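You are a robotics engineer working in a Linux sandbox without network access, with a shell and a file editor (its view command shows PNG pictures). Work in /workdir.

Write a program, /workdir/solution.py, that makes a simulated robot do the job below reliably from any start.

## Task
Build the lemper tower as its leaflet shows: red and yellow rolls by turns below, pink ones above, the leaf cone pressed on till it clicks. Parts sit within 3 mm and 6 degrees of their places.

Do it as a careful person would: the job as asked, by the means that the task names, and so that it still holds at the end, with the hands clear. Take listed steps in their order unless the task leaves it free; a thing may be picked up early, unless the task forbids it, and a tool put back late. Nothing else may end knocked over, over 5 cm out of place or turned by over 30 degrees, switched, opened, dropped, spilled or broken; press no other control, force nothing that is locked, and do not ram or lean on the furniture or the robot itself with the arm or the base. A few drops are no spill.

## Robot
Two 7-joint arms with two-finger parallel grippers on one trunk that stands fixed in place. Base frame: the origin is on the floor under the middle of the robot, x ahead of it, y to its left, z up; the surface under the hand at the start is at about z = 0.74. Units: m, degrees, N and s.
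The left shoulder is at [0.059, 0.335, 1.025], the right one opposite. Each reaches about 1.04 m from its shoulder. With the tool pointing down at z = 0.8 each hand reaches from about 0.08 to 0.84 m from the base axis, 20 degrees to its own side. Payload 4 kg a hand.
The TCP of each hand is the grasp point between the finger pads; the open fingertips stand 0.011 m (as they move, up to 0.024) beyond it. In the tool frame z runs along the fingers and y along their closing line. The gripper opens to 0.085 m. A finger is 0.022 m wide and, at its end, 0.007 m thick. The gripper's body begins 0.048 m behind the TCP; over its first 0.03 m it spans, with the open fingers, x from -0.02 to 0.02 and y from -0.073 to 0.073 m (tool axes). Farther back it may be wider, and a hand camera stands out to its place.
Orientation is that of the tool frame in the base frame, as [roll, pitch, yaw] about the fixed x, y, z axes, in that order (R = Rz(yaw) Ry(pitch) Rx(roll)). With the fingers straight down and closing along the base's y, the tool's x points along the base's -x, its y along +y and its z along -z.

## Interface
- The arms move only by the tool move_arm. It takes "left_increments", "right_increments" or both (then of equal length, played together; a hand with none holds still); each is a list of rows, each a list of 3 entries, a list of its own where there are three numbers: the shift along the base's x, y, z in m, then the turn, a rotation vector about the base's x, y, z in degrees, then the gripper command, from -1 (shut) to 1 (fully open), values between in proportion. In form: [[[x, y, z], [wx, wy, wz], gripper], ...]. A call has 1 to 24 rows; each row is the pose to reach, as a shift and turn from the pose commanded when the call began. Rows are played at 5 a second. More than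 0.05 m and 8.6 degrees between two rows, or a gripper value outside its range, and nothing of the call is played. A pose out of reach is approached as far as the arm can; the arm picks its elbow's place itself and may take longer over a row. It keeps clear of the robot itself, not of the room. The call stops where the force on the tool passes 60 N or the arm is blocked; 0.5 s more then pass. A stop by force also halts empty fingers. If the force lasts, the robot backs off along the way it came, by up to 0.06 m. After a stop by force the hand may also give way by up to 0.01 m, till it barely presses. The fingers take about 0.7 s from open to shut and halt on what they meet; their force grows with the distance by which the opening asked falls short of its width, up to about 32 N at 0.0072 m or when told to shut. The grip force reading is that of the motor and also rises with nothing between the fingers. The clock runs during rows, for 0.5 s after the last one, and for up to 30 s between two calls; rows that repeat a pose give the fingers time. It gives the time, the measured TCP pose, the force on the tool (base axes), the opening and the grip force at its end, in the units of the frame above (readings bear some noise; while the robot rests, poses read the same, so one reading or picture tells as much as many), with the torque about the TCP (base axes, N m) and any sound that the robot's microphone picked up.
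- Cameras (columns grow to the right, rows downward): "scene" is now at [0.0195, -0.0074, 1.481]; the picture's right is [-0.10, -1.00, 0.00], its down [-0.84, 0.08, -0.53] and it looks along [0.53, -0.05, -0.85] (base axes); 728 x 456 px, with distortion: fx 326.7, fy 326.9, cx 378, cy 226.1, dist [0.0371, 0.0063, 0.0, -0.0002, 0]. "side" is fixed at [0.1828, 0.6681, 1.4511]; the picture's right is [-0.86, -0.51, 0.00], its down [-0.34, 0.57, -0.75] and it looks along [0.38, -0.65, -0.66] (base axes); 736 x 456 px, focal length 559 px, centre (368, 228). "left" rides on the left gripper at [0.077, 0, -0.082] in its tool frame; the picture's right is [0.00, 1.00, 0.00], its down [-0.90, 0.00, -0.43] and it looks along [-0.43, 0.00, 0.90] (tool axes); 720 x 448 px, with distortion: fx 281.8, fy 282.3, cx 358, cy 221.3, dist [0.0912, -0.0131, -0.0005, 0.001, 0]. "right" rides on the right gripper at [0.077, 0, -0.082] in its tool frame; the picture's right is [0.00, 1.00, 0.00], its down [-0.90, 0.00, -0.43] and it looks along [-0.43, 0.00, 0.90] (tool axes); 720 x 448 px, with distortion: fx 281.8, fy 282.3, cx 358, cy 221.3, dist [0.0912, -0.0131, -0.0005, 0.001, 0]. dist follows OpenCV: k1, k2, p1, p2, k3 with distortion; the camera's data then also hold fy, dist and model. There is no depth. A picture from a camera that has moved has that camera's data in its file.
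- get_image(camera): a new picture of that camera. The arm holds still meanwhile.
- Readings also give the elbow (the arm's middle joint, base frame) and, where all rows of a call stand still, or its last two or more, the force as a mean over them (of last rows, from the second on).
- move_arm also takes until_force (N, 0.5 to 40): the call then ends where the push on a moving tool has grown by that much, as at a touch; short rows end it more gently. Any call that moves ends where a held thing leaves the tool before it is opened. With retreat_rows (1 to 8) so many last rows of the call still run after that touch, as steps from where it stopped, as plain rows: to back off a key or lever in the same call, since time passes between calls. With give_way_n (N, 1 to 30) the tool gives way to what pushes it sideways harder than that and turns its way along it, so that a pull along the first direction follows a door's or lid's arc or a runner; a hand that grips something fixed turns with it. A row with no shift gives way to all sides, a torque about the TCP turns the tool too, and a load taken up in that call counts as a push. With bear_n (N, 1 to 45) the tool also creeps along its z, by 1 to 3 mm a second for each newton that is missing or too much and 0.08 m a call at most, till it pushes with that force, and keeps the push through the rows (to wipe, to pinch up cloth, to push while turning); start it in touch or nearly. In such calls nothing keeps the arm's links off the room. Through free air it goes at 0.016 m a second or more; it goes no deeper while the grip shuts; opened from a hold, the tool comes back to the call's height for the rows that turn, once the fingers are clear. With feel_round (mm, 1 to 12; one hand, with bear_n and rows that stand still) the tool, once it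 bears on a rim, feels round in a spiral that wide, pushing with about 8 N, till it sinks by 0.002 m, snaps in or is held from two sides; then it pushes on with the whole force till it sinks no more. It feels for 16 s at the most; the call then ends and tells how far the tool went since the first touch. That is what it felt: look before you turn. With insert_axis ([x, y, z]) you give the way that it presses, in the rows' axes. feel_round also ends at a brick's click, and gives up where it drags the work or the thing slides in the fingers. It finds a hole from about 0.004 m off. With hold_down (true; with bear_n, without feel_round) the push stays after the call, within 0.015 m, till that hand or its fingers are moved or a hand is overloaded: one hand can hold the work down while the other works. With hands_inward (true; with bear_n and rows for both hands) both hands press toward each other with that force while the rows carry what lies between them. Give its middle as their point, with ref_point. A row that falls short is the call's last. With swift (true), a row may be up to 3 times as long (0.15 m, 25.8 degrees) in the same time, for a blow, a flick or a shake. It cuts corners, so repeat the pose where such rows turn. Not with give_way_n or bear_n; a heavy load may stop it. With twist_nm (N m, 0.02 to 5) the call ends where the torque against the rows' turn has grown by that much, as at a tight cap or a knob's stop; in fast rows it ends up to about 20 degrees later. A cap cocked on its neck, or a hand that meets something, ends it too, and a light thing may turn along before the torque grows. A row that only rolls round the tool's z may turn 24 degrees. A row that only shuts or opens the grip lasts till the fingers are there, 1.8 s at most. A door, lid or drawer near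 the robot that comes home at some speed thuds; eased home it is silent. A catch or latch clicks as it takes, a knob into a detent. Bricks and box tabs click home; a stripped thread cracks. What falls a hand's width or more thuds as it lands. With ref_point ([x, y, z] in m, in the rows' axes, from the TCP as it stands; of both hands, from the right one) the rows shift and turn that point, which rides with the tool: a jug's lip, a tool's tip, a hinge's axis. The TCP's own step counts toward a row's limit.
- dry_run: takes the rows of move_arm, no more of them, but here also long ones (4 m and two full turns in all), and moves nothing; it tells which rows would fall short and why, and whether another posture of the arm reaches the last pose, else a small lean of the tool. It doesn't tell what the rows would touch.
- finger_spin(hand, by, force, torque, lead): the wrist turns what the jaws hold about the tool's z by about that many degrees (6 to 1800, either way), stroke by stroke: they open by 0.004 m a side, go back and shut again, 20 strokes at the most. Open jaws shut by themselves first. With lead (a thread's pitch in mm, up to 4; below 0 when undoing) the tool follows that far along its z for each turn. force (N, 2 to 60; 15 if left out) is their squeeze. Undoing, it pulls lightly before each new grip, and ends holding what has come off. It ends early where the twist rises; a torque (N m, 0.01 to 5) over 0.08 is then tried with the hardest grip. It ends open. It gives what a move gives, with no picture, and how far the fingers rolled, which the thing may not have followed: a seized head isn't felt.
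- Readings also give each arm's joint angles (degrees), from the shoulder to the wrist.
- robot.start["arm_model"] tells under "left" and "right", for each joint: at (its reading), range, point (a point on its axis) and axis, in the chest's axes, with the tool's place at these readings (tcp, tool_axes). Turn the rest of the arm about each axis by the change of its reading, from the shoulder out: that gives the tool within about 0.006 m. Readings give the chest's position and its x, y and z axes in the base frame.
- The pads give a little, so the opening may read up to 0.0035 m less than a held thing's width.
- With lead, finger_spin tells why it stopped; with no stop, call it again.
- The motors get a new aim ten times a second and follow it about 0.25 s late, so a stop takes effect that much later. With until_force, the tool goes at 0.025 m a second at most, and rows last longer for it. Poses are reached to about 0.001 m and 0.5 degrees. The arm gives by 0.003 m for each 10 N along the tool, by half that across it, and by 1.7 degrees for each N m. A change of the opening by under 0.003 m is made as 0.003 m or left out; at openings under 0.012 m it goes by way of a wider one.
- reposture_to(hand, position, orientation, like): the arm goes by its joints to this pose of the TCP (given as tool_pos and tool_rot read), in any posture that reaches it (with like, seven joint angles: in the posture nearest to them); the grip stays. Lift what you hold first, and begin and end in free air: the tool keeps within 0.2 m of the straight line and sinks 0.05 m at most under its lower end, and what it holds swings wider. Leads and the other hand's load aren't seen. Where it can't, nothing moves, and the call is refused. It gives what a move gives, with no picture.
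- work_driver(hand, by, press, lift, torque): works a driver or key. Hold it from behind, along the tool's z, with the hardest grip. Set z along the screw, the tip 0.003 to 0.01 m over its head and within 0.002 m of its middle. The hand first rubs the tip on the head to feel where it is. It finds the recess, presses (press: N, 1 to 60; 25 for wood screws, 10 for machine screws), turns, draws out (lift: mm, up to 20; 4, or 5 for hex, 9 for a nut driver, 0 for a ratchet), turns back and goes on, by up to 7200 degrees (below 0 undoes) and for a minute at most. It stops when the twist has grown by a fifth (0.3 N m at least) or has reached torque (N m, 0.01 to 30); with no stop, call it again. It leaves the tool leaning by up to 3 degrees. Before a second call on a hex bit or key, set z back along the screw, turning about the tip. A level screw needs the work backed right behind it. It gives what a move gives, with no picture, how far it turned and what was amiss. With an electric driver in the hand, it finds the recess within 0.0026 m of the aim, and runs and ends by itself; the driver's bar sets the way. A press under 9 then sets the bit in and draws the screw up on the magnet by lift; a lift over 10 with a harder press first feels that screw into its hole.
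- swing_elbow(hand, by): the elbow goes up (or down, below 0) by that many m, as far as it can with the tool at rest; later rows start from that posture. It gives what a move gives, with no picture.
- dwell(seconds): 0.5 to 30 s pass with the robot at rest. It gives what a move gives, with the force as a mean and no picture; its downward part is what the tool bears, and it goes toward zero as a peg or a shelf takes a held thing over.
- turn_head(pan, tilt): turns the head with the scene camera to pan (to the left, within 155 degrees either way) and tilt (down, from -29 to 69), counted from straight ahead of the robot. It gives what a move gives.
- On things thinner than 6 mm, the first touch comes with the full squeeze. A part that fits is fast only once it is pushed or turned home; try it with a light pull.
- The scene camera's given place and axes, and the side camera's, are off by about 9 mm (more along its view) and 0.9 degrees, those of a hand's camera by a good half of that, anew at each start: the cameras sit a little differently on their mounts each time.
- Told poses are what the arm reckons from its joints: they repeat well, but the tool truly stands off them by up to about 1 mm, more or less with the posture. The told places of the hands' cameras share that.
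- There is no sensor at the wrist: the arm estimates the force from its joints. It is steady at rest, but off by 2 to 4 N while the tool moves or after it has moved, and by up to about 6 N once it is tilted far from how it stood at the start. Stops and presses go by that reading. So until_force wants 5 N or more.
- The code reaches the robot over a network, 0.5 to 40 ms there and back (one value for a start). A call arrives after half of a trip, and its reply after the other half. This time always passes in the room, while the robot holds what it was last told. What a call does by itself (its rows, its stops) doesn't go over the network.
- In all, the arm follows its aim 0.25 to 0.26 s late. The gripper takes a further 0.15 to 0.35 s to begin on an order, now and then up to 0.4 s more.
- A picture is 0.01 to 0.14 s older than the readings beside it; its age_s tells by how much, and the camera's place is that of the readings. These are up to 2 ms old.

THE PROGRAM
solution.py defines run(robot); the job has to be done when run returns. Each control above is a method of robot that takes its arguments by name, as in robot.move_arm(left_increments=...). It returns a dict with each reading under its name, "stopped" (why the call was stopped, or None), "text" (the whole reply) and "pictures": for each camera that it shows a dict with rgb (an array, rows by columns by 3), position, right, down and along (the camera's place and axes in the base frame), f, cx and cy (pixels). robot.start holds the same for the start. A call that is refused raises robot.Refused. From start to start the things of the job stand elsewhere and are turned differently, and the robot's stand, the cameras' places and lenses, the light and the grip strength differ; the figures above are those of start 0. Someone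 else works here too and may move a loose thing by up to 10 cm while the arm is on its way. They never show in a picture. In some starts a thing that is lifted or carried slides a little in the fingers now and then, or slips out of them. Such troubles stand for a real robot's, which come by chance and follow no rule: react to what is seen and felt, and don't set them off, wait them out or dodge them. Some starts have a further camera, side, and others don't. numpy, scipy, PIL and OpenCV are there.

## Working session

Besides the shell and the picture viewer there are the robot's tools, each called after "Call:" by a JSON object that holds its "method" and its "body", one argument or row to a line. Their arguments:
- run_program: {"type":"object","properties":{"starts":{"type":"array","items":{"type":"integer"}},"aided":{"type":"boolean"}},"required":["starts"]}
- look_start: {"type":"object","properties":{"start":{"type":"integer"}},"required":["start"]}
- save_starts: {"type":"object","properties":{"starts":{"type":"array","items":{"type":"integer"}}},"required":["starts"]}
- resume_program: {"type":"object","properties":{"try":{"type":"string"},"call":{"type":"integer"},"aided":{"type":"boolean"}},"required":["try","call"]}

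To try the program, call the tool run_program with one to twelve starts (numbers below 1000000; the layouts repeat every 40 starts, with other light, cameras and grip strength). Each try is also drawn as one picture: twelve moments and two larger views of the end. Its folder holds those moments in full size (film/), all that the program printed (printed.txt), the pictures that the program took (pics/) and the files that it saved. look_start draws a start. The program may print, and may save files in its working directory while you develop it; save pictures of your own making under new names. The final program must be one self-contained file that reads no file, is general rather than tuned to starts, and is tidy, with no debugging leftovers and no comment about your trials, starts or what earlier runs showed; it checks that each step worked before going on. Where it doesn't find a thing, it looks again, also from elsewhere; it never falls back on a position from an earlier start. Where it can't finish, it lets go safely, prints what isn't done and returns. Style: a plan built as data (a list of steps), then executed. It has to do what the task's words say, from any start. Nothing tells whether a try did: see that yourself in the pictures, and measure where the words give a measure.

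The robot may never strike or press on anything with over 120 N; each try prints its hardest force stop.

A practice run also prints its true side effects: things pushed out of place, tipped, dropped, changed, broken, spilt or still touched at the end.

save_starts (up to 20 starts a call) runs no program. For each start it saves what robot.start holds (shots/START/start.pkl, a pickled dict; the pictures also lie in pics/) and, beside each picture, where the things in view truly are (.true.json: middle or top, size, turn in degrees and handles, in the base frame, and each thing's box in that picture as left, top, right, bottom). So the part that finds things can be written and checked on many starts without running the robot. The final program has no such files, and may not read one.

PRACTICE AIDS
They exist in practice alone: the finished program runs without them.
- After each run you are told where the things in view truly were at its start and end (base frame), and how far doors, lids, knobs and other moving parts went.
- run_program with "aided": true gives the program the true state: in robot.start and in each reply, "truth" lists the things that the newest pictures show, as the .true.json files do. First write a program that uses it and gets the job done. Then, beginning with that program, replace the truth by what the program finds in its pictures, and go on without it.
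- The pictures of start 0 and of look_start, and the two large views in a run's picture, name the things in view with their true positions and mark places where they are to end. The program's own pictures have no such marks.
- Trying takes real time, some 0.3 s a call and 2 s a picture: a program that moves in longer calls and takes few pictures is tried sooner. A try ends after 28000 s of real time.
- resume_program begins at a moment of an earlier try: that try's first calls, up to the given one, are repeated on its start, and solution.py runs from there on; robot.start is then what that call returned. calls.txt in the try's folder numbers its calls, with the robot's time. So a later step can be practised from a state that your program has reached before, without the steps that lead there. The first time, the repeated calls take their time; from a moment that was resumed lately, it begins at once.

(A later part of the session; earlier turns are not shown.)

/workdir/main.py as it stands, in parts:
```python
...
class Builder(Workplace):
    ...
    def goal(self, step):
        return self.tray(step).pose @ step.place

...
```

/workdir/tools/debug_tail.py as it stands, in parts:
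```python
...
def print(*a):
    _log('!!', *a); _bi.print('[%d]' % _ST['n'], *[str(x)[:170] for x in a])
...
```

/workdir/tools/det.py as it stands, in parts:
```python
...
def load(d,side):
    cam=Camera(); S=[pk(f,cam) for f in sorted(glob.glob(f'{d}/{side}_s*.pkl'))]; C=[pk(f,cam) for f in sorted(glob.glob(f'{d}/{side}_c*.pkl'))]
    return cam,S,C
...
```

View /workdir/runs/044_start124/film.png

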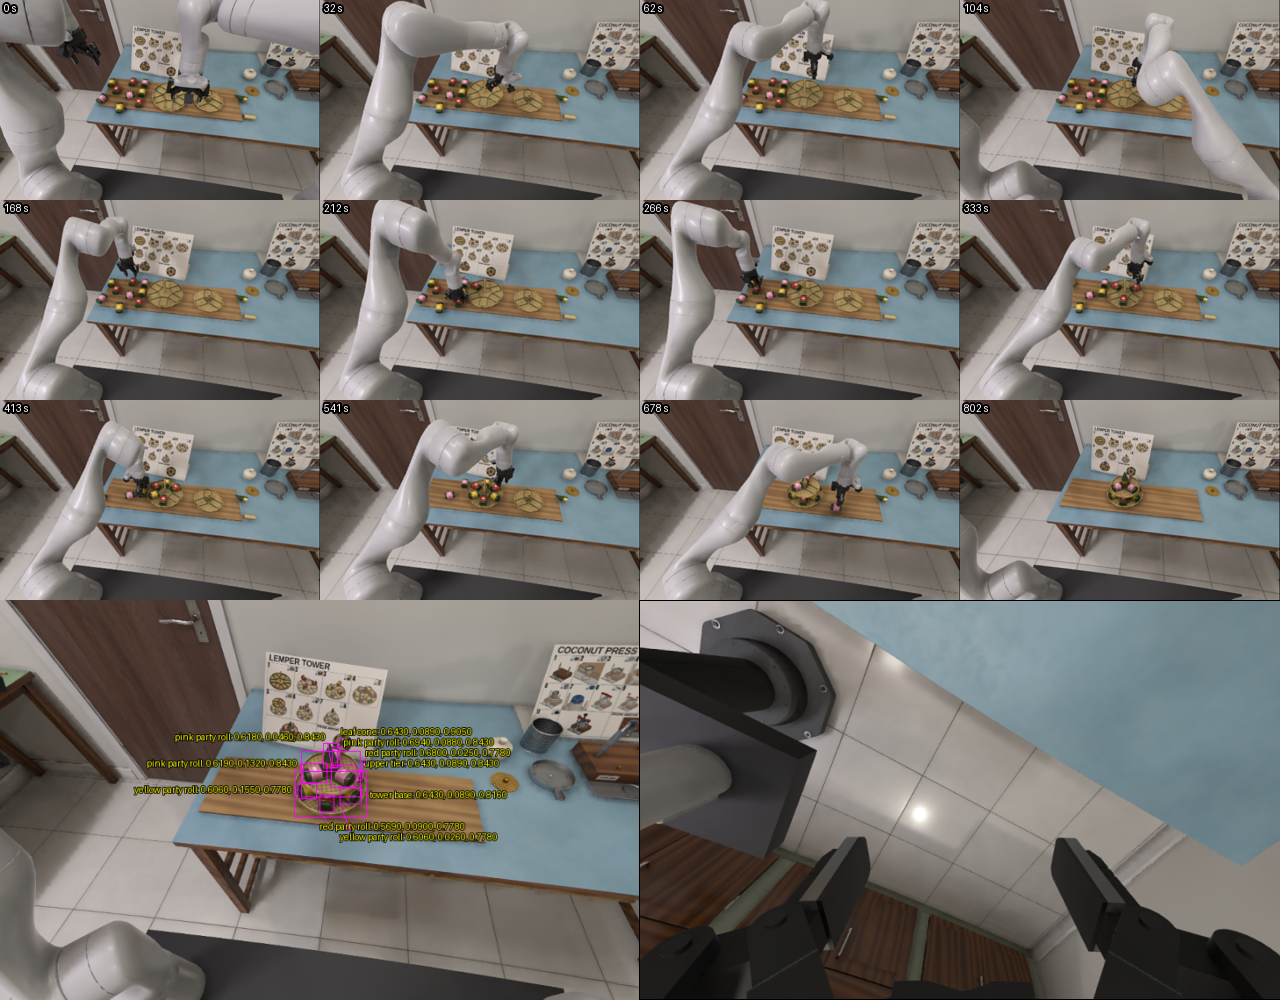

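Call:
{"method": "run_program", "body": {
  "starts": [126,129,131,142,148,151]
}}

```text
start 126: the program ran to its end; ended at 888 s after 491 calls; force stops 0; side effects: none; picture: runs/045_start126/film.png
truly, at the start (base frame, m): tower base middle [0.561, 0.107, 0.816], turned -89.0 degrees; bamboo spacer middle [0.619, -0.268, 0.778], turned 88.0 degrees; upper tier middle [0.439, -0.254, 0.772], turned 97.0 degrees; red party roll middle [0.475, 0.29, 0.766], turned -86.0 degrees; yellow party roll middle [0.447, 0.355, 0.766], turned 125.0 degrees; red party roll middle [0.531, 0.458, 0.766], turned -61.0 degrees; yellow party roll middle [0.652, 0.506, 0.766], turned 71.0 degrees; red party roll middle [0.639, 0.379, 0.766], turned -93.0 degrees; yellow party roll middle [0.558, 0.292, 0.766], turned -87.0 degrees; pink party roll middle [0.438, 0.466, 0.766], turned -59.0 degrees; pink party roll middle [0.556, 0.377, 0.766], turned -93.0 degrees; pink party roll middle [0.641, 0.294, 0.766], turned -87.0 degrees; leaf cone middle [0.629, -0.366, 0.753], turned -103.0 degrees; tower parts board middle [0.561, 0.107, 0.744], turned -89.0 degrees
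truly, at the end (base frame, m): tower base middle [0.562, 0.107, 0.816], turned -89.0 degrees; bamboo spacer middle [0.562, 0.107, 0.79], turned 22.0 degrees; upper tier middle [0.561, 0.106, 0.843], turned -89.0 degrees; red party roll middle [0.487, 0.106, 0.778], turned 90.0 degrees; yellow party roll middle [0.526, 0.042, 0.778], turned -29.0 degrees; red party roll middle [0.6, 0.044, 0.778], turned 31.0 degrees; yellow party roll middle [0.636, 0.109, 0.778], turned 91.0 degrees; red party roll middle [0.597, 0.172, 0.778], turned -29.0 degrees; yellow party roll middle [0.523, 0.171, 0.778], turned 31.0 degrees; pink party roll middle [0.612, 0.107, 0.843], turned -89.0 degrees; pink party roll middle [0.537, 0.063, 0.843], turned 151.0 degrees; pink party roll middle [0.536, 0.148, 0.843], turned -149.0 degrees; leaf cone middle [0.562, 0.107, 0.905], turned -74.0 degrees
Trouble: the left arm was stopped: stopped in row 15 (left hand): the held thing left the tool; the commanded pose is now the measured one.
Trouble: the pink roll has slipped out of the fingers.
The tower is built.

start 129: the program ran to its end; ended at 737 s after 395 calls; force stops 0; side effects: none; picture: runs/045_start129/film.png
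truly, at the start (base frame, m): tower base middle [0.567, -0.003, 0.816], turned -93.0 degrees; bamboo spacer middle [0.704, -0.404, 0.752], turned -93.0 degrees; upper tier middle [0.685, -0.242, 0.772], turned 82.0 degrees; red party roll middle [0.495, 0.187, 0.766], turned -90.0 degrees; yellow party roll middle [0.5, 0.272, 0.766], turned -97.0 degrees; red party roll middle [0.588, 0.352, 0.766], turned -91.0 degrees; yellow party roll middle [0.671, 0.347, 0.766], turned -90.0 degrees; red party roll middle [0.666, 0.262, 0.766], turned -97.0 degrees; yellow party roll middle [0.578, 0.182, 0.766], turned -91.0 degrees; pink party roll middle [0.507, 0.42, 0.766], turned -16.0 degrees; pink party roll middle [0.581, 0.29, 0.766], turned 90.0 degrees; pink party roll middle [0.661, 0.177, 0.766], turned -91.0 degrees; leaf cone middle [0.551, -0.423, 0.762], turned -98.0 degrees; tower parts board middle [0.567, -0.003, 0.744], turned -93.0 degrees; tower leaflet middle [0.871, 0.14, 0.873], turned -91.0 degrees
truly, at the end (base frame, m): tower base middle [0.567, -0.003, 0.816], turned -93.0 degrees; bamboo spacer middle [0.567, -0.002, 0.79], turned -110.0 degrees; upper tier middle [0.566, -0.003, 0.843], turned -94.0 degrees; red party roll middle [0.608, 0.059, 0.778], turned -33.0 degrees; yellow party roll middle [0.526, -0.064, 0.778], turned 146.0 degrees; red party roll middle [0.6, -0.068, 0.778], turned -154.0 degrees; yellow party roll middle [0.533, 0.065, 0.778], turned 27.0 degrees; red party roll middle [0.492, 0.002, 0.778], turned 86.0 degrees; yellow party roll middle [0.641, -0.007, 0.778], turned -94.0 degrees; pink party roll middle [0.54, -0.045, 0.843], turned 145.0 degrees; pink party roll middle [0.545, 0.041, 0.843], turned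 26.0 degrees; pink party roll middle [0.616, -0.006, 0.843], turned -93.0 degrees; leaf cone middle [0.567, -0.003, 0.905], turned -49.0 degrees
Trouble: the right arm was stopped: stopped in row 6 (right hand): the held thing left the tool; the commanded pose is now the measured one.
The tower is built.

start 131: the program ran to its end; ended at 893 s after 489 calls; force stops 0; side effects: none; picture: runs/045_start131/film.png
truly, at the start (base frame, m): tower base middle [0.462, -0.013, 0.816], turned -88.0 degrees; bamboo spacer middle [0.591, -0.387, 0.778], turned 148.0 degrees; upper tier middle [0.408, -0.327, 0.773], turned -176.0 degrees; red party roll middle [0.368, 0.188, 0.766], turned -115.0 degrees; yellow party roll middle [0.343, 0.293, 0.766], turned -13.0 degrees; red party roll middle [0.447, 0.341, 0.766], turned -86.0 degrees; yellow party roll middle [0.564, 0.412, 0.766], turned -8.0 degrees; red party roll middle [0.534, 0.26, 0.766], turned -92.0 degrees; yellow party roll middle [0.454, 0.171, 0.766], turned -86.0 degrees; pink party roll middle [0.38, 0.413, 0.766], turned -71.0 degrees; pink party roll middle [0.451, 0.256, 0.766], turned -92.0 degrees; pink party roll middle [0.56, 0.189, 0.766], turned 76.0 degrees; leaf cone middle [0.537, -0.391, 0.786], turned 92.0 degrees; tower parts board middle [0.462, -0.013, 0.744], turned -88.0 degrees
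truly, at the end (base frame, m): tower base middle [0.474, 0.015, 0.816], turned -88.0 degrees; bamboo spacer middle [0.475, 0.015, 0.79], turned 3.0 degrees; upper tier middle [0.474, 0.015, 0.843], turned 33.0 degrees; red party roll middle [0.509, 0.081, 0.778], turned -28.0 degrees; yellow party roll middle [0.44, -0.051, 0.778], turned 152.0 degrees; red party roll middle [0.514, -0.047, 0.778], turned -148.0 degrees; yellow party roll middle [0.55, 0.018, 0.778], turned 92.0 degrees; red party roll middle [0.4, 0.011, 0.778], turned 92.0 degrees; yellow party roll middle [0.434, 0.079, 0.778], turned 33.0 degrees; pink party roll middle [0.451, -0.03, 0.843], turned 152.0 degrees; pink party roll middle [0.524, 0.017, 0.843], turned -88.0 degrees; pink party roll middle [0.446, 0.058, 0.843], turned -147.0 degrees; leaf cone middle [0.474, 0.015, 0.905], turned 119.0 degrees; drip pan middle [0.619, -0.685, 0.75], turned -90.0 degrees
Trouble: the fingers did not get hold of the red roll.
Trouble: the left arm was stopped: stopped in row 13 (left hand): the held thing left the tool; the commanded pose is now the measured one.
Trouble: the cone has not clicked.
The tower is built.

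start 142: the program ran to its end; ended at 742 s after 385 calls; force stops 0; side effects: none; picture: runs/045_start142/film.png
truly, at the start (base frame, m): tower base middle [0.63, -0.096, 0.816], turned -91.0 degrees; bamboo spacer middle [0.504, -0.492, 0.778], turned 156.0 degrees; upper tier middle [0.627, -0.336, 0.773], turned -91.0 degrees; red party roll middle [0.549, 0.106, 0.766], turned -4.0 degrees; yellow party roll middle [0.521, 0.243, 0.766], turned 106.0 degrees; red party roll middle [0.611, 0.311, 0.766], turned 169.0 degrees; yellow party roll middle [0.712, 0.31, 0.766], turned 9.0 degrees; red party roll middle [0.716, 0.191, 0.766], turned -102.0 degrees; yellow party roll middle [0.637, 0.106, 0.766], turned -8.0 degrees; pink party roll middle [0.528, 0.328, 0.766], turned -24.0 degrees; pink party roll middle [0.634, 0.174, 0.766], turned -95.0 degrees; pink party roll middle [0.716, 0.088, 0.766], turned -89.0 degrees; leaf cone middle [0.719, -0.508, 0.762], turned 33.0 degrees; tower parts board middle [0.63, -0.096, 0.744], turned -91.0 degrees
truly, at the end (base frame, m): tower base middle [0.613, -0.047, 0.816], turned -90.0 degrees; bamboo spacer middle [0.613, -0.047, 0.79], turned 125.0 degrees; upper tier middle [0.613, -0.047, 0.843], turned -89.0 degrees; red party roll middle [0.65, 0.018, 0.778], turned -30.0 degrees; yellow party roll middle [0.575, 0.016, 0.778], turned 31.0 degrees; red party roll middle [0.65, -0.11, 0.778], turned -150.0 degrees; yellow party roll middle [0.576, -0.111, 0.778], turned -30.0 degrees; red party roll middle [0.539, -0.047, 0.778], turned 90.0 degrees; yellow party roll middle [0.687, -0.046, 0.778], turned -90.0 degrees; pink party roll middle [0.59, -0.09, 0.843], turned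 151.0 degrees; pink party roll middle [0.587, -0.004, 0.843], turned 31.0 degrees; pink party roll middle [0.664, -0.046, 0.843], turned -88.0 degrees; leaf cone middle [0.613, -0.047, 0.905], turned -74.0 degrees
The tower is built.

start 148: the program ran to its end; ended at 775 s after 439 calls; force stops 0; side effects: none; picture: runs/045_start148/film.png
truly, at the start (base frame, m): tower base middle [0.561, -0.063, 0.816], turned -1.0 degrees; bamboo spacer middle [0.505, -0.422, 0.778], turned -34.0 degrees; upper tier middle [0.597, -0.289, 0.773], turned -92.0 degrees; red party roll middle [0.525, 0.138, 0.766], turned -89.0 degrees; yellow party roll middle [0.528, 0.223, 0.766], turned -96.0 degrees; red party roll middle [0.613, 0.306, 0.766], turned -90.0 degrees; yellow party roll middle [0.724, 0.33, 0.766], turned 121.0 degrees; red party roll middle [0.694, 0.219, 0.766], turned -96.0 degrees; yellow party roll middle [0.608, 0.136, 0.766], turned -90.0 degrees; pink party roll middle [0.597, 0.369, 0.766], turned 98.0 degrees; pink party roll middle [0.611, 0.221, 0.766], turned -96.0 degrees; pink party roll middle [0.691, 0.134, 0.766], turned -90.0 degrees; leaf cone middle [0.638, -0.49, 0.759], turned -173.0 degrees; tower parts board middle [0.603, -0.049, 0.744], turned -92.0 degrees
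truly, at the end (base frame, m): tower base middle [0.561, -0.063, 0.816], turned -1.0 degrees; bamboo spacer middle [0.561, -0.062, 0.79], turned 63.0 degrees; upper tier middle [0.561, -0.063, 0.843], turned 178.0 degrees; red party roll middle [0.563, 0.011, 0.778], turned -1.0 degrees; yellow party roll middle [0.627, -0.027, 0.778], turned -61.0 degrees; red party roll middle [0.496, -0.098, 0.778], turned 118.0 degrees; yellow party roll middle [0.497, -0.024, 0.778], turned -122.0 degrees; red party roll middle [0.625, -0.101, 0.778], turned -122.0 degrees; yellow party roll middle [0.56, -0.137, 0.778], turned 178.0 degrees; pink party roll middle [0.52, -0.038, 0.843], turned 58.0 degrees; pink party roll middle [0.605, -0.04, 0.843], turned -61.0 degrees; pink party roll middle [0.56, -0.112, 0.843], turned 178.0 degrees; leaf cone middle [0.561, -0.063, 0.905], turned 133.0 degrees
Trouble: the fingers did not get hold of the yellow roll.
Trouble: the left arm was stopped: stopped in row 6 (left hand): the held thing left the tool; the commanded pose is now the measured one.
The tower is built.

start 151: the program ran to its end; ended at 798 s after 426 calls; force stops 0; side effects: none; picture: runs/045_start151/film.png
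truly, at the start (base frame, m): tower base middle [0.424, -0.002, 0.816], turned -89.0 degrees; bamboo spacer middle [0.491, -0.474, 0.752], turned 2.0 degrees; upper tier middle [0.303, -0.317, 0.773], turned -52.0 degrees; red party roll middle [0.301, 0.166, 0.766], turned 22.0 degrees; yellow party roll middle [0.317, 0.245, 0.766], turned 119.0 degrees; red party roll middle [0.401, 0.423, 0.766], turned 107.0 degrees; yellow party roll middle [0.498, 0.419, 0.766], turned 63.0 degrees; red party roll middle [0.533, 0.255, 0.766], turned 81.0 degrees; yellow party roll middle [0.421, 0.183, 0.766], turned -87.0 degrees; pink party roll middle [0.313, 0.352, 0.766], turned 23.0 degrees; pink party roll middle [0.426, 0.281, 0.766], turned -115.0 degrees; pink party roll middle [0.498, 0.155, 0.766], turned 106.0 degrees; leaf cone middle [0.535, -0.406, 0.762], turned 143.0 degrees; tower parts board middle [0.424, -0.002, 0.744], turned -89.0 degrees; tower leaflet middle [0.755, 0.106, 0.873], turned -88.0 degrees
truly, at the end (base frame, m): tower base middle [0.425, -0.002, 0.816], turned -89.0 degrees; bamboo spacer middle [0.425, -0.002, 0.79], turned 30.0 degrees; upper tier middle [0.425, -0.002, 0.843], turned 151.0 degrees; red party roll middle [0.461, 0.063, 0.778], turned -29.0 degrees; yellow party roll middle [0.388, -0.068, 0.778], turned -29.0 degrees; red party roll middle [0.463, -0.066, 0.778], turned 31.0 degrees; yellow party roll middle [0.386, 0.063, 0.778], turned -149.0 degrees; red party roll middle [0.351, -0.003, 0.778], turned 91.0 degrees; yellow party roll middle [0.499, 0.0, 0.778], turned -89.0 degrees; pink party roll middle [0.402, -0.046, 0.843], turned -28.0 degrees; pink party roll middle [0.4, 0.04, 0.843], turned -150.0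 degrees; pink party roll middle [0.475, -0.001, 0.843], turned 92.0 degrees; leaf cone middle [0.425, -0.002, 0.905], turned -72.0 degrees; drip pan middle [0.569, -0.685, 0.75], turned -90.0 degrees; sieve disc middle [0.545, -0.535, 0.75], turned -90.0 degrees
Trouble: there is no way to carry the pink roll as it is held.
Trouble: the right arm was stopped: it fell short of the pose.
The tower is built.
```

```bash
cd /workdir
cat > tools/ends.py <<'E'
"""Measures end truths pasted as: start | base x y yaw | spacer x y | tier x y yaw | 3 red | 3 yellow | 3 pink (x y yaw) | cone x y"""
import sys, numpy as np
def wrap(a,p): return (a+p/2)%p-p/2
for line in sys.stdin:
    if not line.strip(): continue
    s,b,sp,t,r,y,p,c=[np.array(x.split(),float) for x in line.split('|')]
    out=[];worst=0;ang=0;ks={}
    for name,rolls,o,R in (('r',r,b,.0744),('y',y,b,.0744),('p',p,t,.0496)):
        ks[name]=[]
        for x,yy,yaw in rolls.reshape(3,3):
            a=np.degrees(np.arctan2(yy-o[1],x-o[0])); k=round(wrap(a-b[2],360)/60); ks[name].append(k%6)
            g=np.radians(b[2]+60*k); goal=b[:2]+R*np.array([np.cos(g),np.sin(g)])
            worst=max(worst,np.hypot(x-goal[0],yy-goal[1])); ang=max(ang,abs(wrap(yaw-90-np.degrees(g),180)))
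    pole=max(np.linalg.norm(v[:2]-b[:2]) for v in (sp,t,c))
    ok=len({k%2 for k in ks['r']})==1 and sorted(ks['y'])==sorted(ks['p']) and len(set(ks['r']+ks['y']))==6
    print(int(s[0]),'pattern',ok,'rolls off %.1f mm %.0f deg; pole parts %.1f mm; tier %.0f deg'%(worst*1e3,ang,pole*1e3,abs(wrap(t[2]-b[2],60))))
E
python3 tools/ends.py <<'E'
120|.472 -.09 -92|.471 -.091|.472 -.09 28|.511 -.027 -32 .507 -.155 28 .397 -.088 88|.433 -.154 148 .436 -.024 -152 .546 -.092 -92|.522 -.092 87 .446 -.132 -32 .447 -.045 28|.472 -.09
121|.453 .111 -91|.453 .111|.452 .111 29|.49 .174 -31 .489 .046 -151 .378 .112 89|.415 .048 -31 .416 .176 28 .528 .11 -92|.426 .068 148 .503 .11 88 .429 .153 29|.453 .111
122|.511 -.064 -89|.51 -.064|.51 -.063 151|.549 -.127 31 .436 -.066 -89 .546 .001 -29|.473 .001 31 .474 -.129 -29 .585 -.062 -89|.486 -.108 -29 .485 -.021 -149 .56 -.063 -89|.511 -.064
123|.477 -.103 -176|.477 -.103|.477 -.103 4|.411 -.071 64 .538 -.062 -57 .482 -.177 4|.416 -.144 -56 .472 -.029 -177 .544 -.136 -117|.436 -.131 122 .522 -.126 65 .473 -.052 -175|.477 -.103
124|.643 .089 -90|.644 .089|.643 .089 149|.569 .09 89 .68 .025 -151 .681 .154 -31|.606 .155 -150 .718 .089 89 .606 .026 -31|.619 .132 30 .694 .088 89 .618 .046 149|.643 .089
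125|.574 .101 -89|.574 .1|.574 .1 -89|.61 .165 -29 .613 .037 -149 .5 .099 -89|.535 .165 31 .538 .035 -29 .649 .102 -89|.549 .056 -31 .624 .1 -90 .549 .142 31|.574 .101
126|.562 .107 -89|.562 .107|.561 .106 -89|.487 .106 90 .6 .044 31 .597 .172 -29|.526 .042 -29 .636 .109 91 .523 .171 31|.612 .107 -89 .537 .063 151 .536 .148 -149|.562 .107
129|.567 -.003 -93|.567 -.002|.566 -.003 -94|.608 .059 -33 .6 -.068 -154 .492 .002 86|.526 -.064 146 .533 .065 27 .641 -.007 -94|.54 -.045 145 .545 .041 26 .616 -.006 -93|.567 -.003
131|.474 .015 -88|.475 .015|.474 .015 33|.509 .081 -28 .514 -.047 -148 .4 .011 92|.44 -.051 152 .55 .018 92 .434 .079 33|.451 -.03 152 .524 .017 -88 .446 .058 -147|.474 .015
142|.613 -.047 -90|.613 -.047|.613 -.047 -89|.65 .018 -30 .65 -.11 -150 .539 -.047 90|.575 .016 31 .576 -.111 -30 .687 -.046 -90|.59 -.09 151 .587 -.004 31 .664 -.046 -88|.613 -.047
148|.561 -.063 -1|.561 -.062|.561 -.063 178|.563 .011 -1 .496 -.098 118 .625 -.101 -122|.627 -.027 -61 .497 -.024 -122 .56 -.137 178|.52 -.038 58 .605 -.04 -61 .56 -.112 178|.561 -.063
151|.425 -.002 -89|.425 -.002|.425 -.002 151|.461 .063 -29 .463 -.066 31 .351 -.003 91|.388 -.068 -29 .386 .063 -149 .499 0 -89|.402 -.046 -28 .4 .04 -150 .475 -.001 92|.425 -.002
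E
head -c 600 runs/045_start131/calls.txt; echo; for d in runs/044_start12* runs/045_start1*; do echo "== $d"; grep -n -i -E "click|snap|thud|left the tool|sound" $d/calls.txt | cut -c1-260; done
```

```text
120 pattern False rolls off 38.1 mm 30 deg; pole parts 1.4 mm; tier 0 deg
121 pattern False rolls off 38.5 mm 31 deg; pole parts 1.0 mm; tier 0 deg
122 pattern False rolls off 38.2 mm 30 deg; pole parts 1.4 mm; tier 0 deg
123 pattern False rolls off 38.3 mm 32 deg; pole parts 0.0 mm; tier 0 deg
124 pattern False rolls off 38.7 mm 31 deg; pole parts 1.0 mm; tier 1 deg
125 pattern False rolls off 38.4 mm 30 deg; pole parts 1.0 mm; tier 0 deg
126 pattern False rolls off 38.5 mm 30 deg; pole parts 1.4 mm; tier 0 deg
129 pattern False rolls off 38.4 mm 32 deg; pole parts 1.0 mm; tier 1 deg
131 pattern True rolls off 38.8 mm 30 deg; pole parts 1.0 mm; tier 1 deg
142 pattern False rolls off 38.4 mm 30 deg; pole parts 0.0 mm; tier 1 deg
148 pattern False rolls off 38.2 mm 31 deg; pole parts 1.0 mm; tier 1 deg
151 pattern False rolls off 38.9 mm 30 deg; pole parts 0.0 mm; tier 0 deg
1 3.8 s move_arm
2 7.5 s move_arm
3 14.4 s reposture_to
4 18.3 s move_arm
5 18.3 s get_image
6 22.4 s move_arm
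7 22.4 s get_image
8 26.6 s move_arm
9 26.6 s get_image
10 31.2 s move_arm
11 31.3 s get_image
12 35.6 s move_arm
13 35.7 s get_image
14 39.9 s move_arm
15 40.0 s get_image
16 43.7 s move_arm
17 43.8 s get_image
18 47.8 s move_arm
19 47.8 s get_image
20 51.6 s move_arm
21 51.6 s get_image
22 55.4 s move_arm
23 55.5 s get_image
24 58.0 s move_arm
25 58.0 s get_image
26 61.8 s move_arm
27 61.9 s get_image
28 65.9 s move_arm
29 65.9 s get_image
30 70.1 s move_arm
31 70.1 s get_image
32 7
== runs/044_start120
== runs/044_start121
== runs/044_start122
== runs/044_start123
== runs/044_start124
== runs/044_start125
== runs/045_start126
== runs/045_start129
== runs/045_start131
== runs/045_start142
== runs/045_start148
== runs/045_start151
```

View /workdir/runs/045_start131/film.png

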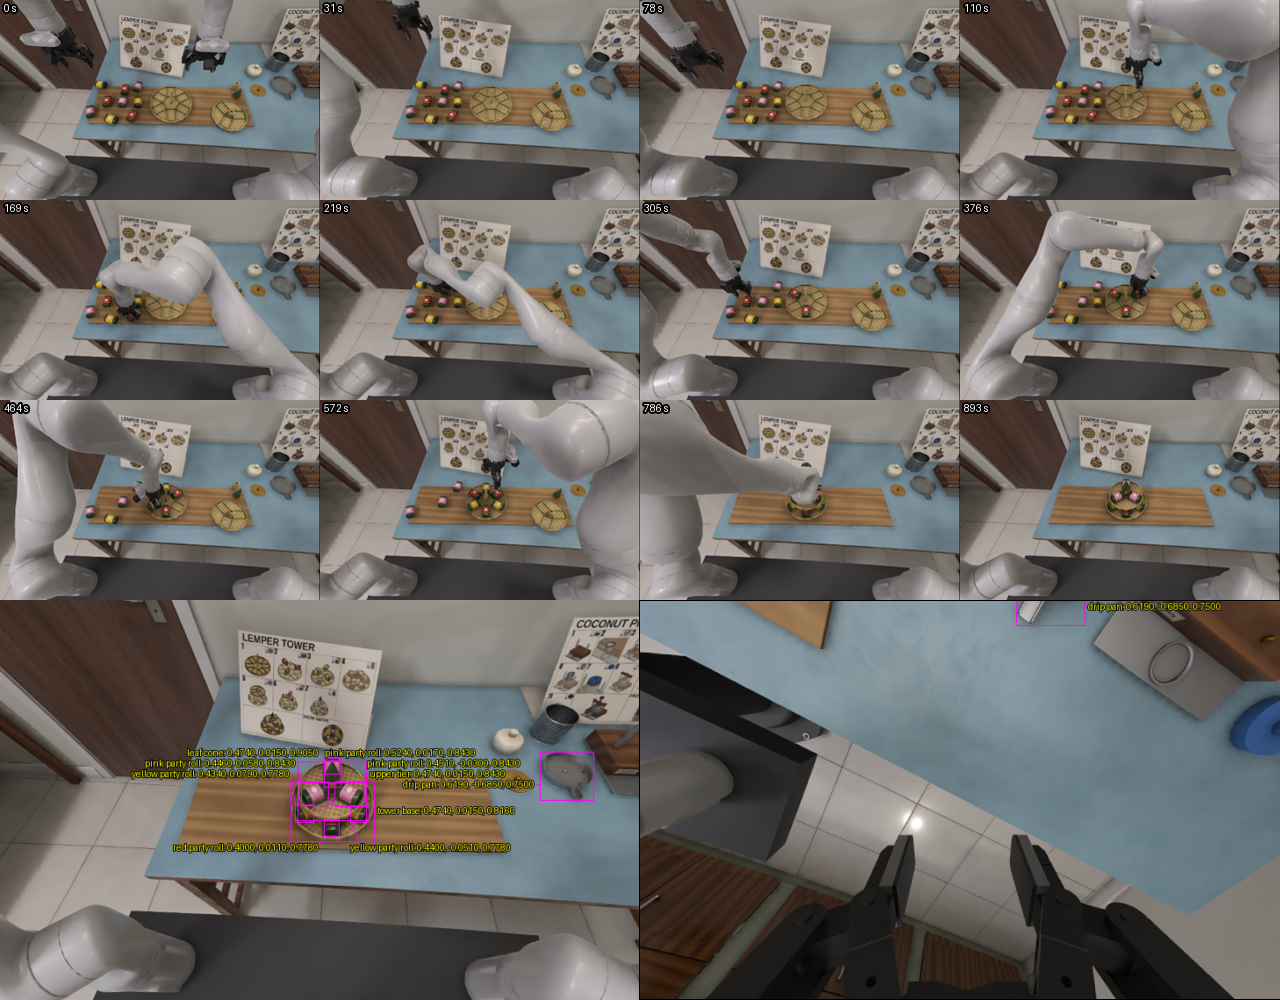

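```bash
cd /workdir && grep -n -i -B2 -A22 "SCORE" tools/debug_tail.py | head -70; python3 - <<'E'
import json,cv2,numpy as np,glob
im=cv2.imread('start0/pics/000_side.png'); j=json.load(open('start0/pics/000_side.json'))
print(list(j))
T=json.load(open(glob.glob('shots/0/pics/*side*.true.json')[0]))
print(str(T)[:500])
E
```

```text
85-    return '%s cost %.1f w%.0f %s->%s %s' % (m.arm.side, m.cost, m.grip.width * 1000, f(m.pick.tool), f(m.put.tool), '' if m.final else 'STAGE tilt %.0f' % tilt(m.put.place))
86-_wrap(Builder, 'choose', lambda a, k, r, pre: None if pre else ('== ' + r[0][0].shape.name + ' ' + _mv(r[0][1]) if r[0] else 'none'))
87:def _score(r):
88-    T = r.get_image(camera='scene')['truth']; T = T['things'] if isinstance(T, dict) else T
89-    b = [t for t in T if 'base' in t['name'] or 'stand' in t['name']][0]; c = np.array(b['centre'][:2]); out = []
90-    for t in T:
91-        d = np.array(t['centre'][:2]) - c; rr = np.linalg.norm(d)
92-        if t is b or rr > .13: continue
93-        if 'roll' in t['name']:
94-            k = round(wrap(heading(d) - b['yaw'] - 30) / 60); a = np.radians(b['yaw'] + 30 + 60 * k); u = np.array([np.cos(a), np.sin(a)])
95-            out.append('%s%d(%+.0f %+.0f z%.0f y%+.0f t%.0f)' % (t['name'][0], k % 6, 1000 * (d @ u - (.0496 if 'pink' in t['name'] else .0744)), 1000 * (d @ (-u[1], u[0])), 1000 * t['centre'][2], wrap(t['yaw'] - 90 - np.degrees(a), 180), t['tilt']))
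96-        else: out.append('%s(%.0f z%.0f y%+.0f t%.0f)' % (t['name'][-4:], 1000 * rr, 1000 * t['centre'][2], wrap(t['yaw'] - b['yaw'], 60), t['tilt']))
97:    _log('SCORE', *out)
98-_run0 = run
99-def run(robot):
100-    t0 = _time.time()
101-    try:
102-        _r = _Rob(robot); _run0(_r)
103:        if robot.start.get('truth'): _score(_r)
104-    except BaseException:
105-        _log(_tb.format_exc()); _bi.print(_tb.format_exc()[-600:])
106-    finally:
107-        open('log.txt', 'w').write('\n'.join(_LOG) + '\n')
108-        _pk.dump(({k: v for k, v in robot.start.items() if k != 'pictures'}, _REC, _VIEWS, _FITS, {s: c.mount for s, c in _MOUNTS.items()}), open('rec.pkl', 'wb'))
109-        _bi.print('pics %d real %.0fs' % (_ST['pic'], _time.time() - t0))
['position', 'right', 'down', 'along', 'f', 'cx', 'cy', 'age_s']
{'time_s': 0.0, 'things': [{'name': 'tower base', 'centre': [0.472, -0.09, 0.816], 'size': [0.235, 0.235, 0.134], 'yaw': -92.0, 'tilt': 0, 'foot_top_z': [0.749, 0.883], 'box': [382, 168, 508, 270]}, {'name': 'bamboo spacer', 'centre': [0.39, -0.504, 0.778], 'size': [0.026, 0.025, 0.058], 'yaw': 103.0, 'tilt': 0, 'foot_top_z': [0.749, 0.807], 'box': [546, 118, 558, 141]}, {'name': 'upper tier', 'centre': [0.517, -0.326, 0.773], 'size': [0.182, 0.179, 0.048], 'yaw': 83.0, 'tilt': 0, 'foot_top_z': 
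```

```bash
cd /workdir && sed -n 978,1243p solution.py; ls runs/045_start131/pics | wc -l; ls runs/045_start131/pics | tail -30
```

```text
# -------------------------------------------------------------------------------------- arms

LENS = np.array([0.077, 0, -0.082])
GAZE = np.array([-0.4315, 0, 0.9021])
SWIVELS = np.arange(-45, 76, 10.0)
OPEN, OVERSHOOT, HUB = 0.085, 0.0048, (0.44, 0.36, 1.13)
CLOSING = np.array([0.0128, 0.0088, 0.0058, 0.0031, 0])


def between(start, end, share):
    step = turn(rotvec(start, end), share)[:3, :3]
    return pose(start[:3, 3] + share * (end[:3, 3] - start[:3, 3]), step @ start[:3, :3])


def crossings(start, end):
    """Two rows of poses on the straight line from pose to pose: the tool rolls one way round, or the other."""
    a, b = start[:3, 2], end[:3, 2]
    lean = unit(np.cross(a, b)) * angle(a, b)
    roll = heading((inverse(turn(lean, 1) @ start) @ end)[:3, 0])
    for total in (roll, roll - np.copysign(360, roll)):
        shares = np.linspace(0, 1, 2 + int(max(distance(start, end) / 0.015, (abs(total) + angle(a, b)) / 6)))
        yield [pose(start[:3, 3] + s * (end[:3, 3] - start[:3, 3]),
                    (turn(lean, s) @ start @ turn(Z, s * total))[:3, :3]) for s in shares]


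def subdivide(start, waypoints, step, degrees):
    """Poses along the straight legs through the waypoints, no farther apart than step and degrees."""
    poses = []
    for end in waypoints:
        count = int(np.ceil(max(distance(start, end) / step, swing(start, end) / degrees, 0.01)))
        poses += [between(start, end, k / count) for k in range(1, count + 1)]
        start = end
    return poses


def zyz(matrices):
    """The z, y, z angles of rotations, with a positive middle one."""
    m = matrices
    return np.degrees(np.stack([np.arctan2(m[:, 1, 2], m[:, 0, 2]), np.arccos(np.clip(m[:, 2, 2], -1, 1)),
                                np.arctan2(m[:, 2, 1], -m[:, 2, 0])], 1))


class Kinematics:
    """One arm's joints: which postures reach a pose, and how a straight move changes them."""

    def __init__(self, start, side):
        model = start["arm_model"][side]
        chest = pose(start["chest position"], np.array(start["chest axes"]).T)
        self.rest, self.limits = np.array(model["at"]), np.array(model["range"])
        self.points = apply(chest, model["point"])
        self.axes = unit(np.array(model["axis"]) @ chest[:3, :3].T)
        self.tool = chest @ pose(model["tcp"], np.array(model["tool_axes"]).T)
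        self.outward = 1 if side == "left" else -1
        tool, points, axes = self.forward(np.zeros(7))
        self.shoulder = np.r_[points[0, :2], points[1, 2]]
        self.upper, self.fore, self.hand = np.diff([points[1, 2], points[3, 2], points[5, 2], tool[2, 3]])
        self.signs = np.sign(axes.sum(1))
        self.upright = tool[:3, :3]

    def forward(self, joints):
        """The tool's pose, and the joints' points and axes."""
        chain, points, axes = np.eye(4), [], []
        for point, axis, change in zip(self.points, self.axes, joints - self.rest):
            points.append(chain[:3, :3] @ point + chain[:3, 3])
            axes.append(chain[:3, :3] @ axis)
            link = turn(axis, change)
            link[:3, 3] = point - link[:3, :3] @ point
            chain = chain @ link
        return chain @ self.tool, np.array(points), np.array(axes)

    def postures(self, tool):
        """Near enough, the joints for this pose at each of the elbow's swivels; none if too far."""
        line = tool[:3, 3] - self.hand * tool[:3, 2] - self.shoulder
        span = np.linalg.norm(line)
        cosine = (self.upper ** 2 + span ** 2 - self.fore ** 2) / (2 * self.upper * span)
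        if cosine >= 1:
            return np.zeros((0, 7))
        out = unit(np.cross(Z, line))
        swivel = np.radians(SWIVELS)[:, None] * self.outward
        lift = np.cos(swivel) * np.cross(line / span, out) + np.sin(swivel) * out
        upper = cosine * line / span + np.sqrt(1 - cosine ** 2) * lift
        fore = unit(line - self.upper * upper)
        hinge = unit(np.cross(upper, fore)) * self.signs[3]
        first, second = (np.stack([np.cross(hinge, link), hinge, link], -1) for link in (upper, fore))
        bend = np.degrees(np.arccos((upper * fore).sum(1))) * self.signs[3]
        shoulder, wrist = zyz(first), zyz(second.transpose(0, 2, 1) @ tool[:3, :3] @ self.upright.T)
        for angles, sign in ((shoulder, self.signs[1]), (wrist, self.signs[5])):
            if sign < 0:
                angles[:] = angles * (1, -1, 1) + (180, 0, 180)
        return wrap(np.c_[shoulder, bend, wrist] * self.signs)

    def strain(self, joints):
        """How awkward postures are: about 1 is fine, 10 or more will not do."""
        margin = np.minimum(joints - self.limits[:, 0], self.limits[:, 1] - joints)
        near_limit = (np.maximum(0, 1 - margin / [30, 30, 30, 22, 30, 18, 25]) ** 2).sum(-1)
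        low_elbow = np.maximum(0, np.abs(joints[..., 1]) - 65) / 20
        wrist_in_line = np.maximum(0, 1 - np.abs(joints[..., 5]) / 25)
        askew = (joints[..., 2] + 30) / 75
        return 16 * near_limit + low_elbow ** 2 + 12 * wrist_in_line ** 2 + askew ** 2

    def ease(self, tool):
        """The least strain with which the pose is reached."""
        return float(self.strain(self.postures(tool)).min(initial=np.inf))

    def best_posture(self, tool):
        postures = self.postures(tool)
        return postures[np.argmin(self.strain(postures))]

    def follow(self, joints, waypoints):
        """The worst strain and the last posture of a straight move through the waypoints."""
        joints, worst = np.array(joints, float), 0.0
        tool, points, axes = self.forward(joints)
        for aim in subdivide(tool, waypoints, 0.06, 15):
            for _ in range(6):
                gap = np.r_[aim[:3, 3] - tool[:3, 3], 0.3 * np.radians(rotvec(tool, aim))]
                if np.abs(gap).max() < 0.001:
                    break
                slopes = np.r_[np.cross(axes, tool[:3, 3] - points).T, 0.3 * axes.T]
                joints += np.degrees(slopes.T @ np.linalg.solve(slopes @ slopes.T + 2e-5 * np.eye(6), gap))
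                tool, points, axes = self.forward(joints)
            else:
                return np.inf, joints
            worst = max(worst, float(self.strain(joints)))
            if worst > 30:
                return np.inf, joints
        return worst, joints


class Arm:
    """One arm with its gripper and its camera. aim is the pose that it was last told."""

    def __init__(self, robot, side):
        self.robot, self.side = robot, side
        self.kinematics, self.camera = Kinematics(robot.start, side), Camera()
        self.outward = self.kinematics.outward
        self.grip, self.width, self.calibrated, self.heard = OPEN, 0.0, False, ""
        self.take(robot.start)
        self.aim = self.tool

    def take(self, reply):
        """Keeps the readings of a reply."""
        def reading(name):
            return np.array(reply[f"{self.side}_{name}"], float)
        self.heard += str(reply.get("heard", ""))
        self.tool = pose(reading("tool_pos"), Rotation.from_euler("xyz", reading("tool_rot"), True).as_matrix())
        self.joints, self.force = reading("joint angles"), reading("force")
        self.opening, self.squeeze = float(reading("opening")), float(reading("grip_force"))

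    def play(self, poses, wider=0.0, **options):
        """One call of move_arm, the fingers that much wider than the grip; returns why it ended early, or None."""
        grips = np.clip(2 * (np.full(len(poses), self.grip) + wider) / OPEN - 1, -1, 1).tolist()
        rows = [[(p[:3, 3] - self.aim[:3, 3]).tolist(), rotvec(self.aim, p).tolist(), g] for p, g in zip(poses, grips)]
        reply = self.robot.move_arm(**{f"{self.side}_increments": rows}, **options)
        self.take(reply)
        stopped = reply["stopped"]
        if not stopped and (distance(self.tool, poses[-1]) > 0.006 or swing(self.tool, poses[-1]) > 3):
            stopped = "it fell short of the pose"
        self.aim = self.tool if stopped else between(poses[-1], self.tool, 0.3)
        return stopped

    def move(self, waypoints, step=0.04, **options):
        """Goes straight through the waypoints, also if its load slides; returns why it was stopped, or None."""
        poses = [self.aim] + subdivide(self.aim, waypoints, step, 7.5)
        poses = [between(*poses[:2], 0.35), *poses[1:-1], between(*poses[-2:], 0.7), poses[-1], poses[-1]]
        slides = 0
        while poses:
            count = int(np.ceil(len(poses) / np.ceil(len(poses) / 22)))
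            stopped = self.play(poses[:count], **options)
            if stopped:
                slides += 1
                if "left the tool" not in stopped or slides > 6 or not self.holds(3):
                    return stopped
                count = int(np.argmin([distance(self.tool, p) + swing(self.tool, p) / 200 for p in poses[:count]]))
            poses = poses[count:]
        return None

    def go(self, waypoints, **options):
        """Like move, for a way that has to be free."""
        stopped = self.move(waypoints, **options)
        if stopped:
            raise Trouble(f"the {self.side} arm was stopped: {stopped}")

    def feel(self, target, force):
        """Goes slowly to the pose; false if something stops the hand before it."""
        resting = self.force
        for _ in range(4):
            before = self.tool
            stopped = self.move([target], step=0.01, until_force=force)
            if not stopped:
                return True
            if ("force" not in stopped or np.linalg.norm(self.force - resting) > force - 1
                    or distance(before, self.tool) < 0.002 or distance(self.tool, target) < 0.004):
                break
        return distance(self.tool, target) < 0.002

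    def press(self, force, rows, **options):
        """Bears straight down with the force."""
        self.play([self.aim] * rows, bear_n=force, insert_axis=[0, 0, -1], **options)
        self.aim = self.tool

    def set_grip(self, opening, readings=1):
        """Moves the fingers and waits till they rest for so many readings; squeeze is then the mean of these."""
        self.grip, squeezes = opening, []
        for _ in range(readings + 8):
            gap = self.opening
            stopped = self.play([self.aim] * 3)
            squeezes = [*squeezes, self.squeeze] if not stopped and abs(self.opening - gap) < 0.0006 else []
            if len(squeezes) == readings:
                self.squeeze = float(np.mean(squeezes))
                break

    def grasp(self, width, soft):
        """Takes a soft thing slowly, and so lightly that it bears the jaws' overshoot; tighter only if it is slack."""
        self.width = width
        if not soft:
            return self.set_grip(0.0)
        for share in (0.80, 0.77, 0.74):
            self.set_grip(max(self.grip, width + 0.010))
            self.grip = share * width + OVERSHOOT
            self.play([shifted(self.aim, 0.0003 * k * Z) for k in range(len(CLOSING))], CLOSING)
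            self.set_grip(self.grip, 4)
            if self.squeeze > 0.5:
                break

    def holds(self, readings=0):
        """Whether the fingers press on the thing that they took; a faint squeeze is read anew."""
        if readings or self.squeeze < 0.6:
            self.set_grip(self.grip, readings or 3)
        return 0.7 * self.width < self.opening < 1.15 * self.width and self.squeeze > 0.35

    def reposture(self, target):
        """Goes by its joints to the pose, in the posture that suits it best."""
        angles = Rotation.from_matrix(target[:3, :3]).as_euler("xyz", degrees=True)
        try:
            self.take(self.robot.reposture_to(
                hand=self.side, position=target[:3, 3].tolist(), orientation=angles.tolist(),
                like=self.kinematics.best_posture(target).tolist()))
        except self.robot.Refused as refusal:
            raise Trouble(f"the {self.side} arm cannot change its posture: {refusal}")
        self.aim = self.tool

    def upright(self, position, yaw):
        """A pose with the fingers down; position and yaw are the left arm's, and mirrored for the right."""
        return shifted(turn(Z, yaw * self.outward) @ DOWN, np.multiply(position, (1, self.outward, 1)))

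    def hubs(self):
        """Poses in free air at which the arm may change its posture."""
        return [self.upright(HUB, yaw) for yaw in range(60, 301, 60)]

    def look(self):
        picture = self.robot.get_image(camera=self.side)["pictures"][self.side]
        return View(picture, self.camera, self.tool, self.opening)


def obliqueness(tool):
    """How far the hand's camera looks from straight down."""
    return angle(tool[:3, :3] @ GAZE, -Z)


def gaze_at(point, yaw, pitch, away):
    """The tool's pose for a look at the point from that far away; at pitch 25 it is straight down."""
    tool = turn(Z, yaw) @ turn(Y, pitch) @ DOWN
    return shifted(tool, point - tool[:3, :3] @ (LENS + away * GAZE))


# ---------------------------------------------------------------------------- planning moves
240
474_left.json
474_left.png
486_left.json
486_left.png
489_left.json
489_left.png
492_left.json
492_left.png
495_left.json
495_left.png
497_left.json
497_left.png
500_left.json
500_left.png
504_left.json
504_left.png
507_left.json
507_left.png
513_left.json
513_left.png
515_left.json
515_left.png
517_left.json
517_left.png
529_left.json
529_left.png
532_left.json
532_left.png
535_left.json
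535_left.png
```

```bash
cd /workdir && python3 - <<'E'
import json,cv2,numpy as np
im=cv2.imread('shots/0/pics/000_side.png'); j=json.load(open('shots/0/pics/000_side.json'))
R=np.array([j['right'],j['down'],j['along']]); p=np.array(j['position'])
x0,y0,k=360,160,6
crop=cv2.resize(im[y0:y0+130,x0:x0+170],None,fx=k,fy=k,interpolation=cv2.INTER_CUBIC)
for off,col in ((0,(0,0,255)),(30,(255,0,0))):
    for i in range(6):
        a=np.radians(-92+off+60*i); q=R@(np.array([.472+.0744*np.cos(a),-.09+.0744*np.sin(a),.762])-p)
        u,v=j['f']*q[0]/q[2]+j['cx'],j['f']*q[1]/q[2]+j['cy']
        cv2.circle(crop,(int((u-x0)*k),int((v-y0)*k)),8,col,-1)
cv2.imwrite('view/pockets.png',crop)
E
sed -i 's/k=round(wrap(a-b\[2\],360)\/60)/k=round(wrap(a-b[2]-30,360)\/60)/; s/g=np.radians(b\[2\]+60\*k)/g=np.radians(b[2]+30+60*k)/' tools/ends.py
cat > view/ends.txt <<'E'
120|.472 -.09 -92|.471 -.091|.472 -.09 28|.511 -.027 -32 .507 -.155 28 .397 -.088 88|.433 -.154 148 .436 -.024 -152 .546 -.092 -92|.522 -.092 87 .446 -.132 -32 .447 -.045 28|.472 -.09
121|.453 .111 -91|.453 .111|.452 .111 29|.49 .174 -31 .489 .046 -151 .378 .112 89|.415 .048 -31 .416 .176 28 .528 .11 -92|.426 .068 148 .503 .11 88 .429 .153 29|.453 .111
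122|.511 -.064 -89|.51 -.064|.51 -.063 151|.549 -.127 31 .436 -.066 -89 .546 .001 -29|.473 .001 31 .474 -.129 -29 .585 -.062 -89|.486 -.108 -29 .485 -.021 -149 .56 -.063 -89|.511 -.064
123|.477 -.103 -176|.477 -.103|.477 -.103 4|.411 -.071 64 .538 -.062 -57 .482 -.177 4|.416 -.144 -56 .472 -.029 -177 .544 -.136 -117|.436 -.131 122 .522 -.126 65 .473 -.052 -175|.477 -.103
124|.643 .089 -90|.644 .089|.643 .089 149|.569 .09 89 .68 .025 -151 .681 .154 -31|.606 .155 -150 .718 .089 89 .606 .026 -31|.619 .132 30 .694 .088 89 .618 .046 149|.643 .089
125|.574 .101 -89|.574 .1|.574 .1 -89|.61 .165 -29 .613 .037 -149 .5 .099 -89|.535 .165 31 .538 .035 -29 .649 .102 -89|.549 .056 -31 .624 .1 -90 .549 .142 31|.574 .101
126|.562 .107 -89|.562 .107|.561 .106 -89|.487 .106 90 .6 .044 31 .597 .172 -29|.526 .042 -29 .636 .109 91 .523 .171 31|.612 .107 -89 .537 .063 151 .536 .148 -149|.562 .107
129|.567 -.003 -93|.567 -.002|.566 -.003 -94|.608 .059 -33 .6 -.068 -154 .492 .002 86|.526 -.064 146 .533 .065 27 .641 -.007 -94|.54 -.045 145 .545 .041 26 .616 -.006 -93|.567 -.003
131|.474 .015 -88|.475 .015|.474 .015 33|.509 .081 -28 .514 -.047 -148 .4 .011 92|.44 -.051 152 .55 .018 92 .434 .079 33|.451 -.03 152 .524 .017 -88 .446 .058 -147|.474 .015
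142|.613 -.047 -90|.613 -.047|.613 -.047 -89|.65 .018 -30 .65 -.11 -150 .539 -.047 90|.575 .016 31 .576 -.111 -30 .687 -.046 -90|.59 -.09 151 .587 -.004 31 .664 -.046 -88|.613 -.047
148|.561 -.063 -1|.561 -.062|.561 -.063 178|.563 .011 -1 .496 -.098 118 .625 -.101 -122|.627 -.027 -61 .497 -.024 -122 .56 -.137 178|.52 -.038 58 .605 -.04 -61 .56 -.112 178|.561 -.063
151|.425 -.002 -89|.425 -.002|.425 -.002 151|.461 .063 -29 .463 -.066 31 .351 -.003 91|.388 -.068 -29 .386 .063 -149 .499 0 -89|.402 -.046 -28 .4 .04 -150 .475 -.001 92|.425 -.002
E
python3 tools/ends.py < view/ends.txt; sed -n '440,489p' runs/045_start131/calls.txt | tr '\n' ';'
```

```text
120 pattern True rolls off 2.1 mm 1 deg; pole parts 1.4 mm; tier 0 deg
121 pattern True rolls off 1.5 mm 1 deg; pole parts 1.0 mm; tier 0 deg
122 pattern True rolls off 1.3 mm 0 deg; pole parts 1.4 mm; tier 0 deg
123 pattern True rolls off 1.6 mm 2 deg; pole parts 0.0 mm; tier 0 deg
124 pattern True rolls off 1.7 mm 1 deg; pole parts 1.0 mm; tier 1 deg
125 pattern True rolls off 1.9 mm 2 deg; pole parts 1.0 mm; tier 0 deg
126 pattern True rolls off 1.6 mm 1 deg; pole parts 1.4 mm; tier 0 deg
129 pattern True rolls off 1.7 mm 2 deg; pole parts 1.0 mm; tier 1 deg
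131 pattern True rolls off 2.0 mm 1 deg; pole parts 1.0 mm; tier 1 deg
142 pattern True rolls off 1.8 mm 2 deg; pole parts 0.0 mm; tier 1 deg
148 pattern True rolls off 1.6 mm 1 deg; pole parts 1.0 mm; tier 1 deg
151 pattern True rolls off 1.4 mm 1 deg; pole parts 0.0 mm; tier 0 deg
440 794.2 s get_image;441 797.4 s move_arm;442 800.3 s move_arm;443 800.3 s get_image;444 803.7 s move_arm;445 807.0 s move_arm;446 807.0 s get_image;447 812.9 s move_arm;448 817.0 s move_arm;449 817.0 s get_image;450 820.6 s move_arm;451 820.6 s get_image;452 823.6 s move_arm;453 826.6 s move_arm;454 826.6 s get_image;455 829.6 s move_arm;456 832.3 s move_arm;457 832.3 s get_image;458 838.9 s move_arm;459 843.2 s move_arm;460 843.2 s get_image;461 844.6 s move_arm;462 846.9 s move_arm;463 849.0 s move_arm;464 850.1 s move_arm;465 851.8 s move_arm;466 851.9 s get_image;467 853.5 s move_arm;468 853.5 s get_image;469 855.0 s move_arm;470 855.0 s get_image;471 856.5 s move_arm;472 858.5 s move_arm;473 860.3 s move_arm;474 862.0 s move_arm;475 863.7 s move_arm;476 865.7 s move_arm;477 866.8 s move_arm;478 868.0 s move_arm;479 869.7 s move_arm;480 873.4 s move_arm;481 873.5 s get_image;482 876.6 s move_arm;483 879.8 s move_arm;484 879.8 s get_image;485 882.8 s move_arm;486 885.5 s move_arm;487 885.5 s get_image;488 889.7 s move_arm;489 892.8 s move_arm;
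```

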